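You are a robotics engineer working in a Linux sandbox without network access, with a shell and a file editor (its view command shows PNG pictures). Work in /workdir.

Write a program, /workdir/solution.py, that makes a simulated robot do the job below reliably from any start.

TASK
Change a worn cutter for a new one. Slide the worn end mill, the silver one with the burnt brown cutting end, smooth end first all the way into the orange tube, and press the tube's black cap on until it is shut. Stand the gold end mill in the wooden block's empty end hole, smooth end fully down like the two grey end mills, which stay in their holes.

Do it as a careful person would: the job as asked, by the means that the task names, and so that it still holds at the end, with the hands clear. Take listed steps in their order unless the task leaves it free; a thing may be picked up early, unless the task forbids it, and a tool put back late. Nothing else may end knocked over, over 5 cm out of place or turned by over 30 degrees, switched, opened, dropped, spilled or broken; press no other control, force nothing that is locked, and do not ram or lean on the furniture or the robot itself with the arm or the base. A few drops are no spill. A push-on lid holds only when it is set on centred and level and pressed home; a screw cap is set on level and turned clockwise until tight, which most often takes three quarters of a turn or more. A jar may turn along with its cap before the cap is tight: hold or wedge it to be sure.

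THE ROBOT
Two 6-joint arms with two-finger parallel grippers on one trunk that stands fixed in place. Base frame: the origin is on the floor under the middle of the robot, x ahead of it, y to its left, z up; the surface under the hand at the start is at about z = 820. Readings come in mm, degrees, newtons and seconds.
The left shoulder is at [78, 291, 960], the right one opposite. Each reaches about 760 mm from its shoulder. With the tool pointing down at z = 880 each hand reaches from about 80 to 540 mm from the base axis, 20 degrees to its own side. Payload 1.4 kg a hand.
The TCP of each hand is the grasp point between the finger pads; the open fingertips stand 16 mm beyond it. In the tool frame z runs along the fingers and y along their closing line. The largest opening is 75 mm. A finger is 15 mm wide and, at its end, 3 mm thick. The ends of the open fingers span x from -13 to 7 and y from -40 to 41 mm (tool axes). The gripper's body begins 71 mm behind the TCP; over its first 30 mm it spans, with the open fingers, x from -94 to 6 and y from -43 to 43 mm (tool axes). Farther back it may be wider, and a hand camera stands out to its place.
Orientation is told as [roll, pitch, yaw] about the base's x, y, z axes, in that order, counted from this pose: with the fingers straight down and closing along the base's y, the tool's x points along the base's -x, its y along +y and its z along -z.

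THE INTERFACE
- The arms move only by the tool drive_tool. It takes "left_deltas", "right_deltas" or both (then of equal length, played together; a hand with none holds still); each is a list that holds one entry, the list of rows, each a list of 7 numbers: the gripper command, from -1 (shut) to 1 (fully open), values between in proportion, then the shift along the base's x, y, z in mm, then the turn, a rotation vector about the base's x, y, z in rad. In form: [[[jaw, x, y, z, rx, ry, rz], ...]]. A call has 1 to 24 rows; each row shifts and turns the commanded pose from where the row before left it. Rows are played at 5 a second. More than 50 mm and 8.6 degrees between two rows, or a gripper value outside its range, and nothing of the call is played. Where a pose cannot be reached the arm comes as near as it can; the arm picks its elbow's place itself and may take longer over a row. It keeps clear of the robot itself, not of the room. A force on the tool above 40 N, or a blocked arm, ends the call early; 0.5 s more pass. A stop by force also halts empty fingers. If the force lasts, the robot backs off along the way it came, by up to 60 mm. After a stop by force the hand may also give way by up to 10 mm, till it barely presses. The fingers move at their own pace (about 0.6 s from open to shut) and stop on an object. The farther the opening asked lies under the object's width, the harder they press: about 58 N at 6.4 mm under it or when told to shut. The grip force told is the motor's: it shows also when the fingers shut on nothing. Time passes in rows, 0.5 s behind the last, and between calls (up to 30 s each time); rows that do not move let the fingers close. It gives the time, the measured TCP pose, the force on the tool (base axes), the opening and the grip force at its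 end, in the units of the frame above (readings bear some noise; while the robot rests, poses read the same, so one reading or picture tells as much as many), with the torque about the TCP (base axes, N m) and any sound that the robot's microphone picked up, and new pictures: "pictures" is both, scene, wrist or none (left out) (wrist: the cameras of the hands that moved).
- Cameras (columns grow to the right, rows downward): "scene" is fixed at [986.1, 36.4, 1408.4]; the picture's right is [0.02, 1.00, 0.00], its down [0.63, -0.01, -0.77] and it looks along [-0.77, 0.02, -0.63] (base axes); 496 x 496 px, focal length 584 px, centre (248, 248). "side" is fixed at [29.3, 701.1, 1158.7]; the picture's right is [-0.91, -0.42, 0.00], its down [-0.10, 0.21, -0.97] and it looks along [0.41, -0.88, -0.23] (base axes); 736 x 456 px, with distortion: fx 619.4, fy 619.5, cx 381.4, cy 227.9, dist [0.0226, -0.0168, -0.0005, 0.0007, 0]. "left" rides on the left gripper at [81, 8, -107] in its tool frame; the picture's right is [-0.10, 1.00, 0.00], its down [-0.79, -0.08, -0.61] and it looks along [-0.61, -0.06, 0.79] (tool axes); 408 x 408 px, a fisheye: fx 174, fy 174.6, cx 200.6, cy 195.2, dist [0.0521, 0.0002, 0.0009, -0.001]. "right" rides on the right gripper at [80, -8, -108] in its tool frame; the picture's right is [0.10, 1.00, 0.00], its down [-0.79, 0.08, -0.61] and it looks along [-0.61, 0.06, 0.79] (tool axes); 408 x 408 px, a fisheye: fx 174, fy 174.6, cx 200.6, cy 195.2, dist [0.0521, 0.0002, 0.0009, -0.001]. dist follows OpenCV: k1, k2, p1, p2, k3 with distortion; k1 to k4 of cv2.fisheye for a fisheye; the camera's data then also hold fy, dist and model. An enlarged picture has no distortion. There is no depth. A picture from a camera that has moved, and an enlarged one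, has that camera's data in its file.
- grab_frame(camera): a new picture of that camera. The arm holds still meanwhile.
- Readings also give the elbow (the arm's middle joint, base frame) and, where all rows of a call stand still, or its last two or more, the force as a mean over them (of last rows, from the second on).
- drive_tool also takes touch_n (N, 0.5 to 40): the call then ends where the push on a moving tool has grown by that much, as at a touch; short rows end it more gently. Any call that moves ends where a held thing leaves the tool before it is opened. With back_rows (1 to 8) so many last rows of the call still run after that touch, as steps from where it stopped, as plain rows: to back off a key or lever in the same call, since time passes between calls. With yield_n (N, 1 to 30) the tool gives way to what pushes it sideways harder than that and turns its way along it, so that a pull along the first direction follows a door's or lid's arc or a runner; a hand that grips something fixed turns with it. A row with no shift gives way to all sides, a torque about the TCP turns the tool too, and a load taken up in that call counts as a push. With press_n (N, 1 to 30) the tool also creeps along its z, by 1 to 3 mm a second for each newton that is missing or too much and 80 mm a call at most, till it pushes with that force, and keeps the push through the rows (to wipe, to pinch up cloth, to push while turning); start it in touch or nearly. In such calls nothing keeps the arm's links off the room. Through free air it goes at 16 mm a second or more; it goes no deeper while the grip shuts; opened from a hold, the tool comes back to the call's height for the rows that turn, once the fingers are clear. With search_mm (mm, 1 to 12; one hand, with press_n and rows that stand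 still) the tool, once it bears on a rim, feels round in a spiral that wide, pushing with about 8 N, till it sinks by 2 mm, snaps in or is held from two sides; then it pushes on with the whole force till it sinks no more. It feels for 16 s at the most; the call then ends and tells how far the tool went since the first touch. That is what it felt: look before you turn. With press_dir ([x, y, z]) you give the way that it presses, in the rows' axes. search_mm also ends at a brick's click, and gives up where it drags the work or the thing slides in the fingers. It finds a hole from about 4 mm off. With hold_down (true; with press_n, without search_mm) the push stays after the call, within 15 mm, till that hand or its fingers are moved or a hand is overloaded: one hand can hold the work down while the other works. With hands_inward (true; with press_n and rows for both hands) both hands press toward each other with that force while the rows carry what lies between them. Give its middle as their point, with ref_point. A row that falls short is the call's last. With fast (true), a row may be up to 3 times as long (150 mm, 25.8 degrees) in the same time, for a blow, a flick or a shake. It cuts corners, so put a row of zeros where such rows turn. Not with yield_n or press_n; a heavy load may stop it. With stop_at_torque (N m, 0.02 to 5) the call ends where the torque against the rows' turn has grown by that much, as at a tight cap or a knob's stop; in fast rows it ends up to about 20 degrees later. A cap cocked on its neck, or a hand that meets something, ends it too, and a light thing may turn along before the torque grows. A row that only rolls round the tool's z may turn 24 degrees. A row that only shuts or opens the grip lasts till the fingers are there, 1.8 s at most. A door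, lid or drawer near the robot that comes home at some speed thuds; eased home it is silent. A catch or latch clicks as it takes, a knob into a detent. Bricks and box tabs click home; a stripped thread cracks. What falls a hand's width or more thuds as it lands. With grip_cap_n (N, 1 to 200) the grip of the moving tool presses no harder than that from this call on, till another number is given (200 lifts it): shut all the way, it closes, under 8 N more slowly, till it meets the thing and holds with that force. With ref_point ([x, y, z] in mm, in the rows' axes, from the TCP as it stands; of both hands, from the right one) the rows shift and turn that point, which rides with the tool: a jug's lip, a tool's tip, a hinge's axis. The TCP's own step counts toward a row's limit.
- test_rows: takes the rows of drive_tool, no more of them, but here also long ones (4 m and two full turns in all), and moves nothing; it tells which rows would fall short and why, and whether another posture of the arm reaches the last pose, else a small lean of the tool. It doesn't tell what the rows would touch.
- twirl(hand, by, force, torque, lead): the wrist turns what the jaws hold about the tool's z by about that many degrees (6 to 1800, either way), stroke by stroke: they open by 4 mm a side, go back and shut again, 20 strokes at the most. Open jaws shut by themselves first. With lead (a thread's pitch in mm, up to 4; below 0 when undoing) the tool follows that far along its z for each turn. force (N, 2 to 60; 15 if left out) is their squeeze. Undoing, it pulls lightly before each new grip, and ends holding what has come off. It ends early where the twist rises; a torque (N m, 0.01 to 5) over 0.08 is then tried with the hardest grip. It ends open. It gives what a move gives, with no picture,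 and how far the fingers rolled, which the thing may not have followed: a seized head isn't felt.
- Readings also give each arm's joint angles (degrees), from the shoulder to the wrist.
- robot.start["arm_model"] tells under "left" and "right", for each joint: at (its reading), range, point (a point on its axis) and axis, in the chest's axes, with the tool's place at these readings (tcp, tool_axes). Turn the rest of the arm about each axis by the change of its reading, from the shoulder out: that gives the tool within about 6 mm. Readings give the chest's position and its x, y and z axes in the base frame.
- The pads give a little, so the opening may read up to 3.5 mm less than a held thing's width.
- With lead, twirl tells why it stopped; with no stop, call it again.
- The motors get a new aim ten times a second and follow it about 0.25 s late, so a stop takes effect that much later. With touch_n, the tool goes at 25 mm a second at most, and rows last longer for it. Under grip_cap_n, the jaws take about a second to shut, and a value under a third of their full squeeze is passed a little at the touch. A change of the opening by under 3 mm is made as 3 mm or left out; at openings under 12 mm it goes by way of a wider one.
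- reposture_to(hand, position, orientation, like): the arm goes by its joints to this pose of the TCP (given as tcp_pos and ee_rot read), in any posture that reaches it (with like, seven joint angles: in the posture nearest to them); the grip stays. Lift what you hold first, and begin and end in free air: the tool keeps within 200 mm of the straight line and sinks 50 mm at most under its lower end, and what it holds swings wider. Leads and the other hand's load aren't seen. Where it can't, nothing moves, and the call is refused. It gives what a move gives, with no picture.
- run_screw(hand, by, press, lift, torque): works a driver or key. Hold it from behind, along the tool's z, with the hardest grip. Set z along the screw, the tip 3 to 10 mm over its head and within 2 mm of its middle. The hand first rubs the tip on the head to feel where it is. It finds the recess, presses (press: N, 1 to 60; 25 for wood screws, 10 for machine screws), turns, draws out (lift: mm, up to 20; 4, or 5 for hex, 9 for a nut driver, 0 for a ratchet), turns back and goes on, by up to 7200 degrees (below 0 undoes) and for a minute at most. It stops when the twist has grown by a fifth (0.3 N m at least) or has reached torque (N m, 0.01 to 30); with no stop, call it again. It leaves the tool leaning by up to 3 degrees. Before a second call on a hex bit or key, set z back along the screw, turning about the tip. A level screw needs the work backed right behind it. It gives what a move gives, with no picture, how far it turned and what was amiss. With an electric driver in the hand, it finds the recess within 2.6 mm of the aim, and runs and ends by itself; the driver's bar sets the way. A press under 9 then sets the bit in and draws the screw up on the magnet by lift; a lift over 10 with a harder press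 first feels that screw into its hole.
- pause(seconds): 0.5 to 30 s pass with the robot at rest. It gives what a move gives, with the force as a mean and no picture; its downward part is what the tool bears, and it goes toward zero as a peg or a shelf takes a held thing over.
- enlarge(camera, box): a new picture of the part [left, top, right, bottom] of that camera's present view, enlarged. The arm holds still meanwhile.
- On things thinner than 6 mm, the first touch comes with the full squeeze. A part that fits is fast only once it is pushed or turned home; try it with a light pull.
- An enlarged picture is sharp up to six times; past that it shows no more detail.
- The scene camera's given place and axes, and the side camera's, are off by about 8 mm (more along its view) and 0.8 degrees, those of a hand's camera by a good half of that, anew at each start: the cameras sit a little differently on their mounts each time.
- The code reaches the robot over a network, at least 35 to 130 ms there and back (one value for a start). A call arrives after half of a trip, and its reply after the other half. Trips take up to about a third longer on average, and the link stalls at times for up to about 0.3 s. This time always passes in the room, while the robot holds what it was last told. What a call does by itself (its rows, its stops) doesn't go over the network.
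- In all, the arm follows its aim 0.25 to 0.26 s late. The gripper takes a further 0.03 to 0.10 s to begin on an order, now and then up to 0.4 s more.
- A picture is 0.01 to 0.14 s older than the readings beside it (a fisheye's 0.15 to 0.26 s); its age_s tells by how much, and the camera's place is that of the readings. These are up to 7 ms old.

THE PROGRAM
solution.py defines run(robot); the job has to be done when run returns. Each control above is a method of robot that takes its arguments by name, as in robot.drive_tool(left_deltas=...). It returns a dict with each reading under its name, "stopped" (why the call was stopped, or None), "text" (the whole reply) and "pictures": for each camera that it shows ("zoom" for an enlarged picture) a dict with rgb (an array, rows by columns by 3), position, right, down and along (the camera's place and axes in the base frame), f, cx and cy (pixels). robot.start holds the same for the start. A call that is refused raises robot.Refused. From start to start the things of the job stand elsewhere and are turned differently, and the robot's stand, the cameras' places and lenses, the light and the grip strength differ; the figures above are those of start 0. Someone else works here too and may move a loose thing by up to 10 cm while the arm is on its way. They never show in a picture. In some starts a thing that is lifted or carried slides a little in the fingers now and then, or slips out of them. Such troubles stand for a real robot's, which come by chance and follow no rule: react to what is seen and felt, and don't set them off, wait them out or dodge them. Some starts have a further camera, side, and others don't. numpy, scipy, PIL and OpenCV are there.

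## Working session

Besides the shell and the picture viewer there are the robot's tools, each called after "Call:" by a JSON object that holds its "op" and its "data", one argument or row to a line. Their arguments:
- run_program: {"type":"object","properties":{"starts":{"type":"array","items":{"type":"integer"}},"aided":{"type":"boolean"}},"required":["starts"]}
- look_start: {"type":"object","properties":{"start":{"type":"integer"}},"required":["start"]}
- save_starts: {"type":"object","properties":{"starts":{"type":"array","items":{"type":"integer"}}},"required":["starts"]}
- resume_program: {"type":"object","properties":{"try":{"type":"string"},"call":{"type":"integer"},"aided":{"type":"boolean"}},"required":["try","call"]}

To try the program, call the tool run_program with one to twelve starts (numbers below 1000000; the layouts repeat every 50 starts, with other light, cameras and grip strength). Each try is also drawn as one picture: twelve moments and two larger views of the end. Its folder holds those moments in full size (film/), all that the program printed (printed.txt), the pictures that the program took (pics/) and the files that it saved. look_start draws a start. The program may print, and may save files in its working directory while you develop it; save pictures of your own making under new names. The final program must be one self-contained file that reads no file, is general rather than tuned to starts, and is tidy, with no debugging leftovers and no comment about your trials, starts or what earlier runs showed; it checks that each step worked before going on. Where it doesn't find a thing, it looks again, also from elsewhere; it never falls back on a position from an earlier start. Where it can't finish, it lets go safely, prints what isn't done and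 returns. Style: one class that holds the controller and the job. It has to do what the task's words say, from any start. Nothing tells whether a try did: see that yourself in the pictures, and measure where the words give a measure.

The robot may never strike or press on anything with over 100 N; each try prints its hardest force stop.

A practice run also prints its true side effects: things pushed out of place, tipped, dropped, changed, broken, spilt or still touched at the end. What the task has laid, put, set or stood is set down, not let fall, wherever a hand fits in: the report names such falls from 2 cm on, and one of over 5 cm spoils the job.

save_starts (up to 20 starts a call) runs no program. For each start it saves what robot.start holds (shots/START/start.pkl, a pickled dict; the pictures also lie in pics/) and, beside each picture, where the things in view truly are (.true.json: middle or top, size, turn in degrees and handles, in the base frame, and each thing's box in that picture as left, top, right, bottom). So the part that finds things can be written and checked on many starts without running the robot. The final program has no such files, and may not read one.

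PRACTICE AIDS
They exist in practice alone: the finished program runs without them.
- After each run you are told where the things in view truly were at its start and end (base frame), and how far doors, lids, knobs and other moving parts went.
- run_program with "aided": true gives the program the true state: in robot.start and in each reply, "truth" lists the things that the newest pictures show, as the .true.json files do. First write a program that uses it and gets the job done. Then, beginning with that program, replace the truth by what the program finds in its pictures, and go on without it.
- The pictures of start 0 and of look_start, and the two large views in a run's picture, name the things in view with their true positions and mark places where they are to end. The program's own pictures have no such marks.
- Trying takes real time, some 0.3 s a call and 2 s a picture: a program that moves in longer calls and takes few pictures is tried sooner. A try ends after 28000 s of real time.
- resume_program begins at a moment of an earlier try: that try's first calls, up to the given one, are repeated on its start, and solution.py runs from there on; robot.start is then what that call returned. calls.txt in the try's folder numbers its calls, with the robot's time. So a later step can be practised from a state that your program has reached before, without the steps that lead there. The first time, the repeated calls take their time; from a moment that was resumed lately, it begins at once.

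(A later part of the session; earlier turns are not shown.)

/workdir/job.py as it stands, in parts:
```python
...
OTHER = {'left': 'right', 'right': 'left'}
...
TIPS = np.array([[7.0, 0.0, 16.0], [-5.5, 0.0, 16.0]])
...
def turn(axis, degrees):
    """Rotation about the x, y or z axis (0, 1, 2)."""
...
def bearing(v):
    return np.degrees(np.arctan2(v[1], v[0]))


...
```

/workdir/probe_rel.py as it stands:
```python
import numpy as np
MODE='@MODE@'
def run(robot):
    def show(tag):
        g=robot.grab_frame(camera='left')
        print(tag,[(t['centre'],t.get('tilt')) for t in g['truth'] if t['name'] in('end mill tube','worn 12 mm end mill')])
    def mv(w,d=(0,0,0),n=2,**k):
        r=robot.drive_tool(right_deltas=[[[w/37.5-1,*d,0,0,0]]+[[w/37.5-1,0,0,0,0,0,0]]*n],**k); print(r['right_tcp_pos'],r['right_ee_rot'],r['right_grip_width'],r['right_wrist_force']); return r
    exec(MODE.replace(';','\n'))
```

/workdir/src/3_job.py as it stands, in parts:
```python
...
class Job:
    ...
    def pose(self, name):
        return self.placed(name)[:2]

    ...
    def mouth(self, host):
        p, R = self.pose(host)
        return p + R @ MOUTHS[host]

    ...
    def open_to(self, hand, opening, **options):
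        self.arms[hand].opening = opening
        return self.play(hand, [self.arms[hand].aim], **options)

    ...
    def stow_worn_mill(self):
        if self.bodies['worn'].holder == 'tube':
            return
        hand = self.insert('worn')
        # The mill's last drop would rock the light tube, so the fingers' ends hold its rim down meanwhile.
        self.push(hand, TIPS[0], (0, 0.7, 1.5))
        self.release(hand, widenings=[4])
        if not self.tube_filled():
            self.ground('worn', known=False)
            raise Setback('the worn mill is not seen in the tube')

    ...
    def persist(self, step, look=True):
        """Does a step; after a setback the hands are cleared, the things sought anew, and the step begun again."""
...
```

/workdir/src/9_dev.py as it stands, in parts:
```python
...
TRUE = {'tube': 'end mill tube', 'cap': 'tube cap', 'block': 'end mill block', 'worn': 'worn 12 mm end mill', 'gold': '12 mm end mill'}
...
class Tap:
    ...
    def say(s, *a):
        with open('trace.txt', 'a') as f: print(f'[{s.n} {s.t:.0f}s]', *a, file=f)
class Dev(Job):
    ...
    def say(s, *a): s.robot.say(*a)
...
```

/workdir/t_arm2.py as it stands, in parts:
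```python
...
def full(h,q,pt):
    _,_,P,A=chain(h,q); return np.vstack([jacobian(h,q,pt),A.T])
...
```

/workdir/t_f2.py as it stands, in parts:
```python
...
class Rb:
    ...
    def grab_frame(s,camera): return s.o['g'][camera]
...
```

Call:
{"op": "resume_program", "data": {
  "try": "042_start515",
  "call": 146,
  "aided": true
}}

```text
start 515: the program ran to its end; ended at 282 s after 13 calls; force stops 0; side effects: tube is still touched; picture: runs/049_start515/film.png
truly, at the start (base frame, mm): worn 12 mm end mill middle [344.0, 100.0, 826.0], turned -90.0 degrees; tube top [430.0, 3.0, 824.0], turned 74.0 degrees; end mill tube middle [430.0, 3.0, 866.0], turned 74.0 degrees; 12 mm end mill middle [458.0, 150.0, 826.0], turned -90.0 degrees; fourth block hole top [620.0, 63.0, 828.0], turned -90.0 degrees; tube cap middle [360.0, 10.0, 829.0], turned -90.0 degrees; tool holder middle [362.0, 503.0, 1087.0], turned -90.0 degrees; 12 mm end mill middle [620.0, 177.0, 869.0], turned -90.0 degrees; 12 mm end mill middle [620.0, 101.0, 869.0], turned -50.0 degrees; collet nut middle [620.0, 320.0, 927.0], turned -90.0 degrees; end mill block middle [620.0, 120.0, 838.0], turned -90.0 degrees; tool holder middle [449.0, 511.0, 1082.0], turned -90.0 degrees; collet chuck middle [620.0, 320.0, 882.0], turned -90.0 degrees; collet middle [626.0, -140.0, 844.0], turned -90.0 degrees; collet middle [626.0, -192.0, 844.0], turned -90.0 degrees; tool holder middle [554.0, 517.0, 1090.0], turned -90.0 degrees
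truly, at the end (base frame, mm): worn 12 mm end mill middle [430.0, 3.0, 866.0], turned -134.0 degrees; tube top [431.0, 3.0, 824.0], turned 70.0 degrees; end mill tube middle [432.0, 4.0, 866.0], turned 70.0 degrees; 12 mm end mill middle [458.0, 150.0, 826.0], turned -90.0 degrees; fourth block hole top [620.0, 63.0, 828.0], turned -90.0 degrees; tube cap middle [360.0, 10.0, 829.0], turned -90.0 degrees; 12 mm end mill middle [620.0, 101.0, 869.0], turned -50.0 degrees; end mill block middle [620.0, 120.0, 838.0], turned -90.0 degrees; collet middle [626.0, -140.0, 844.0], turned -90.0 degrees; 12 mm end mill middle [620.0, 177.0, 869.0], turned -90.0 degrees; collet middle [626.0, -192.0, 844.0], turned -90.0 degrees; collet middle [676.0, -140.0, 844.0], turned -90.0 degrees; collet tray middle [650.0, -190.0, 829.0], turned -88.0 degrees; collet nut middle [620.0, 320.0, 927.0], turned -90.0 degrees; collet middle [626.0, -244.0, 844.0], turned -90.0 degrees; tool holder middle [362.0, 503.0, 1087.0], turned -90.0 degrees
[430.3, -15.3, 906.2] 10.9
0 [([429.0, 1.0, 886.0], 0), ([430.0, 3.0, 866.0], 0)]
[426.8, -17.7, 903.3] [2.7, -47.8, 33.2] 14.8 [0.7, 0.2, 1.2]
1 [([430.0, 3.0, 866.0], 2), ([432.0, 4.0, 866.0], 2)]
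```

View /workdir/runs/049_start515/rim.png

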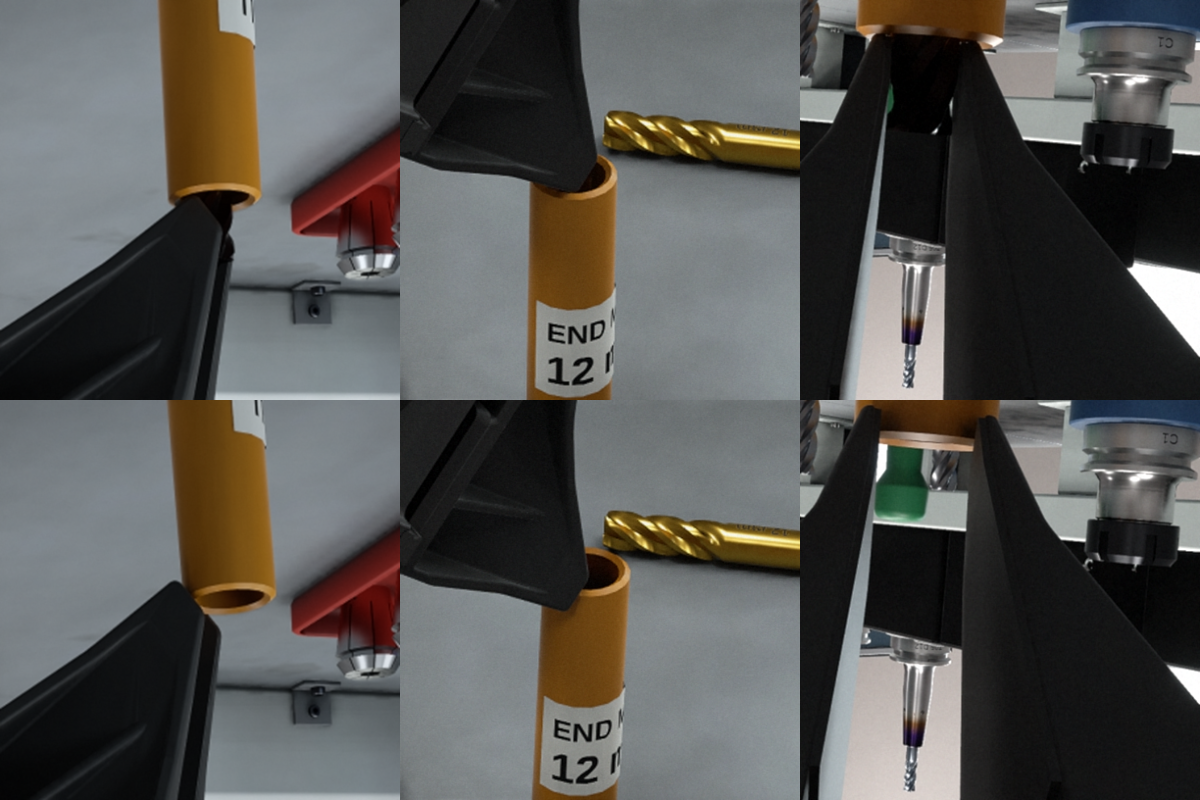

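```bash
cd /workdir && sed "s/@MODE@/mv(0,n=2,grip_cap_n=3);show(0);mv(0,n=2,grip_cap_n=1);show(1);mv(13.9,n=0);show(2)/" probe_rel.py > solution.py; grep -n "def open_to" -A16 src/3_job.py; grep -n "def play" -A42 src/3_job.py
```

```text
651:    def open_to(self, hand, opening, **options):
652-        self.arms[hand].opening = opening
653-        return self.play(hand, [self.arms[hand].aim], **options)
654-
655-    # ----- Planning -----
656-
657-    def joint_room(self, hand, p, R):
658-        """How many degrees a tool pose leaves to the joints' limits; the hand must also clear trunk and rack."""
659-        q = self.joints(hand, p, R)
660-        return min((q - LOWER).min(), (UPPER - q).min(), (p - R @ [44, 0, 166.3])[0] - 200, rack_gap(p, R))
661-
662-    def obstacles(self, *ignored):
663-        """Points all over the things, other than these and what sits in them."""
664-        poses = {name: self.pose(name) for name in SIZES
665-                 if self.bodies[name].known and not {name, self.bodies[name].holder} & set(ignored)}
666-        return np.vstack([np.zeros(3)] + [p + SURFACES[name] @ R.T for name, (p, R) in poses.items()])
667-
534:    def play(self, hand, aims, stride=35, rest=2, **options):
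535-        """Sends an arm's aim through joint angles, and then lets it come to rest."""
536-        arm = self.arms[hand]
537-        rows = []
538-        for aim in np.clip(aims, LOWER - 3, UPPER):
539-            for count in itertools.count(1):
540-                poses = [forward(hand, q) for q in np.linspace(arm.aim, aim, count + 1)]
541-                steps = np.array([[*(b[0] - a[0]), *twist_between(a[1], b[1])] for a, b in zip(poses, poses[1:])])
542-                if np.linalg.norm(steps.reshape(-1, 2, 3) / [[stride], [0.13]], axis=2).max() <= 1:
543-                    break
544-            rows += steps.tolist()
545-            arm.aim = aim
546-        rows = [[float(np.clip(arm.opening / 37.5 - 1, -1, 1)), *row] for row in rows + [[0.0] * 6] * rest]
547-        for start in range(0, len(rows), 24):
548-            reply = self.robot.drive_tool(**{f'{hand}_deltas': [rows[start:start + 24]]}, **options)
549-            self.read(reply)
550-            self.snapped |= 'snap' in reply['text']
551-            short = 'out of reach' in reply['text']
552-            if reply['stopped'] or short:
553-                arm.aim = arm.q
554-            if arm.load and arm.width < 2 * SIZES[arm.load][0] - 5:
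555-                name, arm.load = arm.load, None
556-                self.ground(name, known=False)
557-                raise Setback(f'the fingers have lost the {name}')
558-            if reply['stopped']:
559-                raise Setback(f"the {hand} arm was stopped: {reply['stopped']}")
560-            if short:
561-                break
562-        return reply
563-
564-    def joints(self, hand, p, R):
565-        """What the joints read when the tool truly has a pose."""
566-        return inverse(hand, p, R) - self.posture(hand) + self.arms[hand].q
567-
568-    def droop(self, hand, q):
569-        """How far the aim has to lie beyond these joint angles to bear the arm and its load."""
570-        arm = self.arms[hand]
571-        if arm.load not in MILLS:
572-            return arm.sag
573-        p, R = forward(hand, q)
574-        held = self.bodies[arm.load]
575-        return arm.sag + preload(hand, q, p + R @ (held.p + held.R[:, 2] * MILL_LENGTH / 2), MILL_WEIGHT * UP)
576-
```

Call:
{"op": "resume_program", "data": {
  "try": "042_start515",
  "call": 146,
  "aided": true
}}

```text
start 515: the program ran to its end; ended at 285 s after 6 calls; force stops 0; side effects: tube is still touched; picture: runs/050_start515/film.png
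truly, at the start (base frame, mm): worn 12 mm end mill middle [344.0, 100.0, 826.0], turned -90.0 degrees; tube top [430.0, 3.0, 824.0], turned 74.0 degrees; end mill tube middle [430.0, 3.0, 866.0], turned 74.0 degrees; 12 mm end mill middle [458.0, 150.0, 826.0], turned -90.0 degrees; fourth block hole top [620.0, 63.0, 828.0], turned -90.0 degrees; tube cap middle [360.0, 10.0, 829.0], turned -90.0 degrees; tool holder middle [362.0, 503.0, 1087.0], turned -90.0 degrees; 12 mm end mill middle [620.0, 177.0, 869.0], turned -90.0 degrees; 12 mm end mill middle [620.0, 101.0, 869.0], turned -50.0 degrees; collet nut middle [620.0, 320.0, 927.0], turned -90.0 degrees; end mill block middle [620.0, 120.0, 838.0], turned -90.0 degrees; tool holder middle [449.0, 511.0, 1082.0], turned -90.0 degrees; collet chuck middle [620.0, 320.0, 882.0], turned -90.0 degrees; collet middle [626.0, -140.0, 844.0], turned -90.0 degrees; collet middle [626.0, -192.0, 844.0], turned -90.0 degrees; tool holder middle [554.0, 517.0, 1090.0], turned -90.0 degrees
truly, at the end (base frame, mm): worn 12 mm end mill middle [431.0, 4.0, 866.0], turned -127.0 degrees; tube top [430.0, 3.0, 825.0], turned 74.0 degrees; end mill tube middle [432.0, 4.0, 867.0], turned 74.0 degrees; 12 mm end mill middle [458.0, 150.0, 826.0], turned -90.0 degrees; fourth block hole top [620.0, 63.0, 828.0], turned -90.0 degrees; tube cap middle [360.0, 10.0, 829.0], turned -90.0 degrees; 12 mm end mill middle [620.0, 101.0, 869.0], turned -50.0 degrees; end mill block middle [620.0, 120.0, 838.0], turned -90.0 degrees; collet middle [626.0, -140.0, 844.0], turned -90.0 degrees; 12 mm end mill middle [620.0, 177.0, 869.0], turned -90.0 degrees; collet middle [626.0, -192.0, 844.0], turned -90.0 degrees; collet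 middle [676.0, -140.0, 844.0], turned -90.0 degrees; collet tray middle [650.0, -190.0, 829.0], turned -88.0 degrees; collet nut middle [620.0, 320.0, 927.0], turned -90.0 degrees; collet middle [626.0, -244.0, 844.0], turned -90.0 degrees; tool holder middle [362.0, 503.0, 1087.0], turned -90.0 degrees
[429.9, -15.1, 906.3] [2.7, -49.0, 33.2] 11.3 [0.9, 0.1, 0.3]
0 [([428.0, 1.0, 886.0], 0), ([430.0, 3.0, 866.0], 0)]
[430.1, -15.6, 906.4] [2.5, -48.8, 33.1] 11.3 [2.3, 1.6, 1.7]
1 [([428.0, 1.0, 886.0], 0), ([430.0, 3.0, 866.0], 0)]
[426.4, -18.2, 903.0] [2.5, -47.6, 33.3] 14.4 [1.2, 0.7, 1.4]
2 [([431.0, 4.0, 866.0], 5), ([432.0, 4.0, 867.0], 3)]
```

```bash
cd /workdir && sed "s/@MODE@/mv(0,(3.4,2.2,0),n=2);show(0);mv(14.9,n=0,grip_cap_n=200);show(2)/" probe_rel.py > solution.py; grep -n "def glide" -A22 src/3_job.py;  grep -n "def settle" -A26 src/3_job.py; grep -n "def preload" -A8 src/*.py; grep -n "def best_grip" -A42 src/3_job.py
```

```text
592:    def glide(self, hand, p, R, stride=20):
593-        self.follow(hand, self.line(hand, p, R, stride), 40)
594-
595-    def raised(self, hand, p, R):
596-        """A place for the tool, lifted until the hand and its load pass over everything on the bench."""
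597-        points = [TIPS, CORNERS]
598-        if self.arms[hand].load:
599-            held = self.bodies[self.arms[hand].load]
600-            points.append(held.p + SURFACES[self.arms[hand].load] @ held.R.T)
601-        return p + UP * max(TRAVEL - p[2] - (np.vstack(points) @ R[2]).min(), 0)
602-
603-    def rise(self, hand):
604-        p, R = self.pose(hand)
605-        top = self.raised(hand, p, R)
606-        if top[2] > p[2] + 6:
607-            self.glide(hand, top, R)
608-
609-    def travel(self, hand, p, R):
610-        """Goes straight up, across by the joints (round the rack with the arm folded), and straight down to a pose."""
611-        self.rise(hand)
612-        self.arms[hand].sag = np.zeros(6)
613-        top = self.raised(hand, p, R)
614-        start, end = self.posture(hand), inverse(hand, *within_reach(hand, top, R))
639:    def settle(self, hand, p, R, tolerance=2.0):
640-        """Brings the tool to a pose close by, with a dying sway that frees the joints from their friction."""
641-        arm = self.arms[hand]
642-        target = self.joints(hand, *within_reach(hand, p, R))
643-        for _ in range(3):
644-            aim = target + self.droop(hand, target)
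645-            self.play(hand, [aim + k * band(hand, aim) for k in DITHER])
646-            now, axes = self.pose(hand)
647-            if np.linalg.norm(now - p) < tolerance and np.linalg.norm(twist_between(axes, R)) < np.radians(1):
648-                break
649-            arm.sag = arm.sag + 0.5 * np.clip(target - arm.q, -2, 2)
650-
651-    def open_to(self, hand, opening, **options):
652-        self.arms[hand].opening = opening
653-        return self.play(hand, [self.arms[hand].aim], **options)
654-
655-    # ----- Planning -----
656-
657-    def joint_room(self, hand, p, R):
658-        """How many degrees a tool pose leaves to the joints' limits; the hand must also clear trunk and rack."""
659-        q = self.joints(hand, p, R)
660-        return min((q - LOWER).min(), (UPPER - q).min(), (p - R @ [44, 0, 166.3])[0] - 200, rack_gap(p, R))
661-
662-    def obstacles(self, *ignored):
663-        """Points all over the things, other than these and what sits in them."""
664-        poses = {name: self.pose(name) for name in SIZES
665-                 if self.bodies[name].known and not {name, self.bodies[name].holder} & set(ignored)}
src/1_geo.py:144:def preload(hand, q, point, force):
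src/1_geo.py-145-    """How far the joints' aims must lie beyond their angles for the tool to exert a force at a point."""
src/1_geo.py-146-    return np.degrees(jacobian(hand, q, point).T @ force) / 1000 / STIFFNESS
src/1_geo.py-147-
src/1_geo.py-148-
src/1_geo.py-149-def band(hand, q):
src/1_geo.py-150-    """How far friction may hold each joint away from its aim; the shoulder's grows with the arm's reach."""
src/1_geo.py-151-    reach = np.linalg.norm((chain(hand, q)[2][3] - root(hand))[:2])
src/1_geo.py-152-    return np.array([0.2, max(reach, 200) / 520, 0.45, 0.3, 0.38, 0.32])
720:    def best_grip(self, name, p, R, grips, points):
721-        """The ease of the best of these grips on a thing at a pose, and that grip.
722-
723-        Near the bench's edge it counts for less, since a mill that slips there may roll off."""
724-        def rating(grip):
725-            roll = inverse(grip.hand, *grip_pose(name, p, R, grip))[5]
726-            return weakest(self.grip_ease(name, p, R, grip, points), grip.ease) - abs(roll) / 100
727-        ease, grip = max((rating(grip), grip) for grip in grips)
728-        if name in MILLS and ease > 0:
729-            ease *= np.interp(p[0] + R[0, 2] * MILL_LENGTH / 2 - self.front, [40, 130], [0.35, 1])
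730-        return ease, grip
731-
732-    def passing_grips(self, name, skews, points):
733-        """The easiest grips for merely moving a mill, some for each hand and way round; its middle is preferred."""
734-        easiest, pose = [], self.pose(name)
735-        for hand, heading in itertools.product(SIDE, (0, 180)):
736-            grips = []
737-            for along, tilt, skew in itertools.product((5, 12, 27, 42, 57, 72, 78), (-20, 12, 22, 34, 46), skews):
738-                grip = Grip(hand, along, heading, tilt, 26 + abs(skew) / 2, skew)
739-                ease = self.grip_ease(name, *pose, grip, points) - abs(skew) / 20
740-                for part in (0.5, 1) if skew else ():
741-                    ease = min(ease, room(name, *swung(*pose, grip._replace(skew=part * skew)), points))
742-                grips.append(grip._replace(ease=ease * (1 - abs(along - 42) / 180)))
743-            easiest += sorted(grips, key=lambda grip: -grip.ease)[:5]
744-        return sorted(easiest, key=lambda grip: -grip.ease)
745-
746-    def turning(self, name, grips):
747-        """The best way to lay a mill so that one of these grips can take it: its ease, a grip, and the new pose.
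748-
749-        A short and clear way is preferred, along which the mill can be carried low."""
750-        points, centre, heading = self.obstacles(name), self.middle(name), self.heading(name)
751-        firsts, best = self.passing_grips(name, [0], points), (-np.inf, None, None)
752-        for x, y, swing in itertools.product((0, 45, -45, 90, -90, 135), (0, 45, -45, 90, -90), range(-165, 181, 15)):
753-            if not self.front + 60 < centre[0] + x < self.middle('block')[0] - 100 or abs(centre[1] + y) > 200:
754-                continue
755-            *way, (p, R) = (resting(name, centre + [t * x, t * y, 0], heading + t * swing) for t in (0.35, 0.7, 1))
756-            worth = 1 if all(room(name, *pose, points) > 18 for pose in way) else 0.72
757-            bound = worth * min(room(name, p, R, points) / 2, 13) - np.hypot(x, y) / 60
758-            if weakest(firsts[0].ease, bound) <= best[0]:
759-                continue
760-            bound = min(bound, worth * self.best_grip(name, p, R, grips, points)[0] - np.hypot(x, y) / 60)
761-            for grip in firsts:
762-                if weakest(grip.ease, bound) > best[0]:
```

Call:
{"op": "resume_program", "data": {
  "try": "042_start515",
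  "call": 146,
  "aided": true
}}

```text
start 515: the program ran to its end; ended at 282 s after 4 calls; force stops 0; side effects: tube is still touched; picture: runs/051_start515/film.png
truly, at the start (base frame, mm): worn 12 mm end mill middle [344.0, 100.0, 826.0], turned -90.0 degrees; tube top [430.0, 3.0, 824.0], turned 74.0 degrees; end mill tube middle [430.0, 3.0, 866.0], turned 74.0 degrees; 12 mm end mill middle [458.0, 150.0, 826.0], turned -90.0 degrees; fourth block hole top [620.0, 63.0, 828.0], turned -90.0 degrees; tube cap middle [360.0, 10.0, 829.0], turned -90.0 degrees; tool holder middle [362.0, 503.0, 1087.0], turned -90.0 degrees; 12 mm end mill middle [620.0, 177.0, 869.0], turned -90.0 degrees; 12 mm end mill middle [620.0, 101.0, 869.0], turned -50.0 degrees; collet nut middle [620.0, 320.0, 927.0], turned -90.0 degrees; end mill block middle [620.0, 120.0, 838.0], turned -90.0 degrees; tool holder middle [449.0, 511.0, 1082.0], turned -90.0 degrees; collet chuck middle [620.0, 320.0, 882.0], turned -90.0 degrees; collet middle [626.0, -140.0, 844.0], turned -90.0 degrees; collet middle [626.0, -192.0, 844.0], turned -90.0 degrees; tool holder middle [554.0, 517.0, 1090.0], turned -90.0 degrees
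truly, at the end (base frame, mm): worn 12 mm end mill middle [429.0, -1.0, 866.0], turned -127.0 degrees; tube top [430.0, 3.0, 825.0], turned 74.0 degrees; end mill tube middle [430.0, 0.0, 867.0], turned 74.0 degrees; 12 mm end mill middle [458.0, 150.0, 826.0], turned -90.0 degrees; fourth block hole top [620.0, 63.0, 828.0], turned -90.0 degrees; tube cap middle [360.0, 10.0, 829.0], turned -90.0 degrees; 12 mm end mill middle [620.0, 101.0, 869.0], turned -50.0 degrees; end mill block middle [620.0, 120.0, 838.0], turned -90.0 degrees; collet middle [626.0, -140.0, 844.0], turned -90.0 degrees; 12 mm end mill middle [620.0, 177.0, 869.0], turned -90.0 degrees; collet middle [626.0, -192.0, 844.0], turned -90.0 degrees; collet middle [676.0, -140.0, 844.0], turned -90.0 degrees; collet tray middle [650.0, -190.0, 829.0], turned -88.0 degrees; collet nut middle [620.0, 320.0, 927.0], turned -90.0 degrees; collet middle [626.0, -244.0, 844.0], turned -90.0 degrees; tool holder middle [362.0, 503.0, 1087.0], turned -90.0 degrees
[430.8, -15.0, 906.5] [2.8, -48.7, 33.1] 10.9 [-3.0, -2.3, 0.0]
0 [([429.0, 2.0, 886.0], 1), ([430.0, 3.0, 866.0], 0)]
[428.4, -16.8, 904.5] [2.6, -47.8, 33.3] 14.8 [-2.9, -3.2, 1.0]
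2 [([429.0, -1.0, 866.0], 4), ([430.0, 0.0, 867.0], 4)]
```

```bash
cd /workdir && cat build.sh; cat src/9_dev.py; sed -n 1219,1260p src/3_job.py
```

```text
#!/bin/bash
# ./build.sh [dev]
cd /workdir; cat src/1_geo.py src/2_vis.py src/3_job.py > job.py
if [ "$1" = dev ]; then cat job.py src/9_dev.py > solution.py; else cp job.py solution.py; fi
python -c "import solution" && wc -l solution.py


# ---------------- development only ----------------
import pickle, time, traceback
np.set_printoptions(precision=1, suppress=True, linewidth=220)
TRUE = {'tube': 'end mill tube', 'cap': 'tube cap', 'block': 'end mill block', 'worn': 'worn 12 mm end mill', 'gold': '12 mm end mill'}
def slant(R): return np.degrees(np.arccos(np.clip(R[2, 2], -1, 1)))
class Tap:
    def __init__(s, robot): s.r = robot; s.start = robot.start; s.Refused = robot.Refused; s.n = 0; s.log = []; s.truth = robot.start.get('truth'); s.t = 0
    def __getattr__(s, k):
        def call(**kw):
            r = getattr(s.r, k)(**kw); s.n += 1; s.truth = r.get('truth', s.truth) if r.get('pictures') else s.truth; s.t = r.get('time_s', s.t)
            s.log.append((k, kw, r))
            ex = [l[:200] for l in r['text'].split('\n') if 'heard' in l or 'stopped' in l.lower() or 'short' in l]
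            if ex: s.say(ex)
            return r
        return call
    def say(s, *a):
        with open('trace.txt', 'a') as f: print(f'[{s.n} {s.t:.0f}s]', *a, file=f)
class Dev(Job):
    moves = []; fits = []
    def say(s, *a): s.robot.say(*a)
    def true(s, name):
        c = [np.array(t['centre']) for t in s.robot.truth or [] if t['name'] == TRUE.get(name)]
        return min(c, key=lambda x: np.linalg.norm(x - s.middle(name))) if c else None
    def picture(s, *a):
        p = super().picture(*a); p['n'] = s.robot.n; return p
    def fit(s, picture, name, *a):
        before = s.snapshot(); ok = super().fit(picture, name, *a); s.fits.append((picture['n'], name, ok, before, s.snapshot(), s.lenses[picture['camera']]['white']))
        if not ok: s.say('  fit FAILED', picture['camera'], name, len(s.edges(picture, name)[0]))
        return ok
    def adopt(s, picture, name, centre, yaw):
        old = s.middle(name); ok = super().adopt(picture, name, centre, yaw); s.say('  adopt', picture['camera'], name, ok, old, '->', centre, round(yaw)); return ok
    def report(s, names):
        return ' '.join(f"{n}{s.middle(n) - s.true(n) if s.true(n) is not None else s.middle(n)}" for n in names if n in SIZES)
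    def survey(s, camera):
        seen = super().survey(camera); s.say(' survey', camera, s.report(seen)); return seen
    def inspect(s, camera, names, *a, **k):
        seen = super().inspect(camera, names, *a, **k); s.say(' inspect', camera, s.report(seen), *[f'cert {s.bodies[n].certainty:.2f}' for n in seen if n in ('gold', 'block')]); return seen
    def play(s, hand, aims, *a, **k):
        arm = s.arms[hand]; q0 = arm.q
        try:
            r = super().play(hand, aims, *a, **k)
            if s.tip: p, R = s.pose(hand); s.say('  push', p + R @ s.tip[1] - s.mouth('tube'), 'F', np.array(r[hand + '_wrist_force']), 'aim-q', arm.aim - arm.q)
            return r
        finally: s.moves.append((s.robot.n, hand, q0, np.array(aims), arm.q, arm.sag, s.droop(hand, arm.q), arm.load))
    def glide(s, hand, p, *a, **k):
        r = super().glide(hand, p, *a, **k); s.say('  glide', hand, p, 'err', s.pose(hand)[0] - p); return r
    def settle(s, hand, p, *a):
        n = s.robot.n; super().settle(hand, p, *a); s.say('  settle', s.robot.n - n, 'err', s.pose(hand)[0] - p, 'sag', s.arms[hand].sag.round(2).tolist())
    def pick(s, name, grip):
        s.say('PICK', name, grip.hand[0], int(grip.along), grip.heading, grip.tilt, grip.skew, f'e{grip.ease:.1f}'); r = super().pick(name, grip); s.say(' picked', r, s.arms[grip.hand].width); return r
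    def lay(s, hand, p, R): s.say('LAY', p, round(bearing(R[:, 2]))); return super().lay(hand, p, R)
    def push(s, hand, tip, forces):
        s.say('PRESS tilt', round(180 - slant(s.pose(hand)[1])), 'q', s.arms[hand].q); s.tip = hand, tip
        try: return super().push(hand, tip, forces)
        finally: s.tip = None
    tip = None
    def measure(s, name):
        r = super().measure(name); h = s.bodies[name]; hand = h.holder
        s.say(' MEASURE landing', s.landing(hand, name)[0].round(2).tolist(), 'h', round(-s.sunk(name), 1), 'slant', round(slant(s.pose(name)[1]), 1), 'held', h.p, h.R[:, 2].round(3).tolist(), r); return r
    def trim(s, hand, name, goal, tol):
        n = s.robot.n; super().trim(hand, name, goal, tol); s.say(' trim', s.robot.n - n, s.landing(hand, name)[0].round(2).tolist())
    def dip(s, hand, name, depth):
        r = super().dip(hand, name, depth); s.say('DIP', name, r, s.pose(name)[0] - s.mouth(HOSTS[name])); return r
    def depth(s, name):
        r = super().depth(name); s.say('DEPTH', name, round(r, 2), s.bodies[name].p, round(slant(s.pose(name)[1]), 1)); return r
    def turn_round(s, name): s.say(' TURN', name); super().turn_round(name)
    def tube_filled(s):
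        pics = []; old = s.picture
        s.picture = lambda *a: pics.append(old(*a)) or pics[-1]
        try: r = super().tube_filled()
        finally: del s.picture
        spots = s.mouth('tube') + [q * toward(a) for q in (1.5, 3, 4.5, 6, 7) for a in range(0, 360, 15)]
        c = colours(pics[-1], spots) + 0.05; a, b = np.percentile(c[:, 2] / c[:, 0], 92), 1; v = unit(pics[-1]['eye'] - s.mouth('tube')); s.say('FILLED', r, round(a / b, 2), 'elev', round(np.degrees(np.arcsin(v[2])))); return r
    def watch(s, hand, point):
        n = s.robot.n; super().watch(hand, point); s.say(' WATCH', hand, s.pose(hand)[0] if s.robot.n > n else 'NONE')
    def clear_hands(s):
        s.say('CLEAR'); super().clear_hands()
def run(robot):
    global print
    tap = Tap(robot); job = None; import builtins; old = builtins.print
    def print(*a, **k):
        old(*a, **k)
        if not k: tap.say('PRINT', *a)
    try: job = Dev(tap); job.run()
    finally:
        for f in Dev.fits:
            for snap in f[3:5]:
                for h in SIDE: snap[1][h].grip = None
        pickle.dump(dict(start=tap.start, log=tap.log, moves=Dev.moves, fits=Dev.fits), open('log.pkl', 'wb'))
        if job: tap.say('END errors', *[a.error for a in job.arms.values()])
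    def persist(self, step, look=True):
        """Does a step; after a setback the hands are cleared, the things sought anew, and the step begun again."""
        for attempt in range(10):
            try:
                if attempt and look:
                    self.clear_hands()
                    self.search()
                step()
                return True
            except (Setback, self.robot.Refused, np.linalg.LinAlgError) as setback:
                print(f'Setback: {setback}.')
        return False

    def run(self):
        steps = [(self.prepare, 'finding the things'),
                 (self.stow_worn_mill, 'stowing the worn end mill in the tube'),
                 (self.shut_tube, 'shutting the tube'),
                 (self.stand_gold_mill, 'standing the gold end mill in the block')]
        while steps and self.persist(steps[0][0]):
            steps.pop(0)
        undone = [words for _, words in steps]
        if not self.persist(self.clear_hands, look=False):
            undone.append('clearing the hands')
        if not undone and not self.persist(self.search):
            undone.append('confirming that the shut tube and the block still stand')
        print(f"Not done: {'; '.join(undone)}." if undone else 'Done.')


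def run(robot):
    Job(robot).run()
```

```bash
cd /workdir && sed -i 's/self.push(hand, TIPS\[0\], (0, 0.7, 1.5))/self.push(hand, TIPS[0], (0, 0.7, 0.3))/' src/3_job.py && cat > src/8_rel.py <<'E'

class Rel(Dev):
    def tube(s):
        g = s.robot.grab_frame(camera='scene'); t = [t for t in g['truth'] if t['name'] == TRUE['tube']]
        if not t: g = s.robot.grab_frame(camera=OTHER[s.hand]); t = [t for t in g['truth'] if t['name'] == TRUE['tube']]
        return np.array([*t[0]['centre'], t[0].get('tilt', 0), t[0].get('turn', 0)]) if t else np.full(5, np.nan)
    def corner(s):
        p, A = s.pose(s.hand); return (p + TIPS[0] @ A.T - s.mouth('tube')) @ turn(2, bearing(A[:, 2]))
    def insert(s, name):
        s.hand = super().insert(name); s.t0 = s.tube(); s.c0 = s.corner(); return s.hand
    def release(s, hand, widenings):
        t1, c1 = s.tube(), s.corner(); arm = s.arms[hand]; load, arm.load = arm.load, None; w = arm.width
        s.open_to(hand, w + widenings[0], grip_cap_n=200); t2, c2 = s.tube(), s.corner(); arm.load = load
        super().release(hand, []); t3 = s.tube()
        s.say('REL', hand[0], 'corner', s.c0, 'push', c1 - s.c0, 'open', c2 - c1, 'tube', *[(t - s.t0).round().astype(int).tolist() for t in (t1, t2, t3)])
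    def run(s):
        s.persist(s.prepare) and s.persist(s.stow_worn_mill)
Dev0, Dev = Dev, Rel
E
./build.sh dev && cat src/8_rel.py >> solution.py && python -c "import solution"
```

```text
1772 solution.py
```

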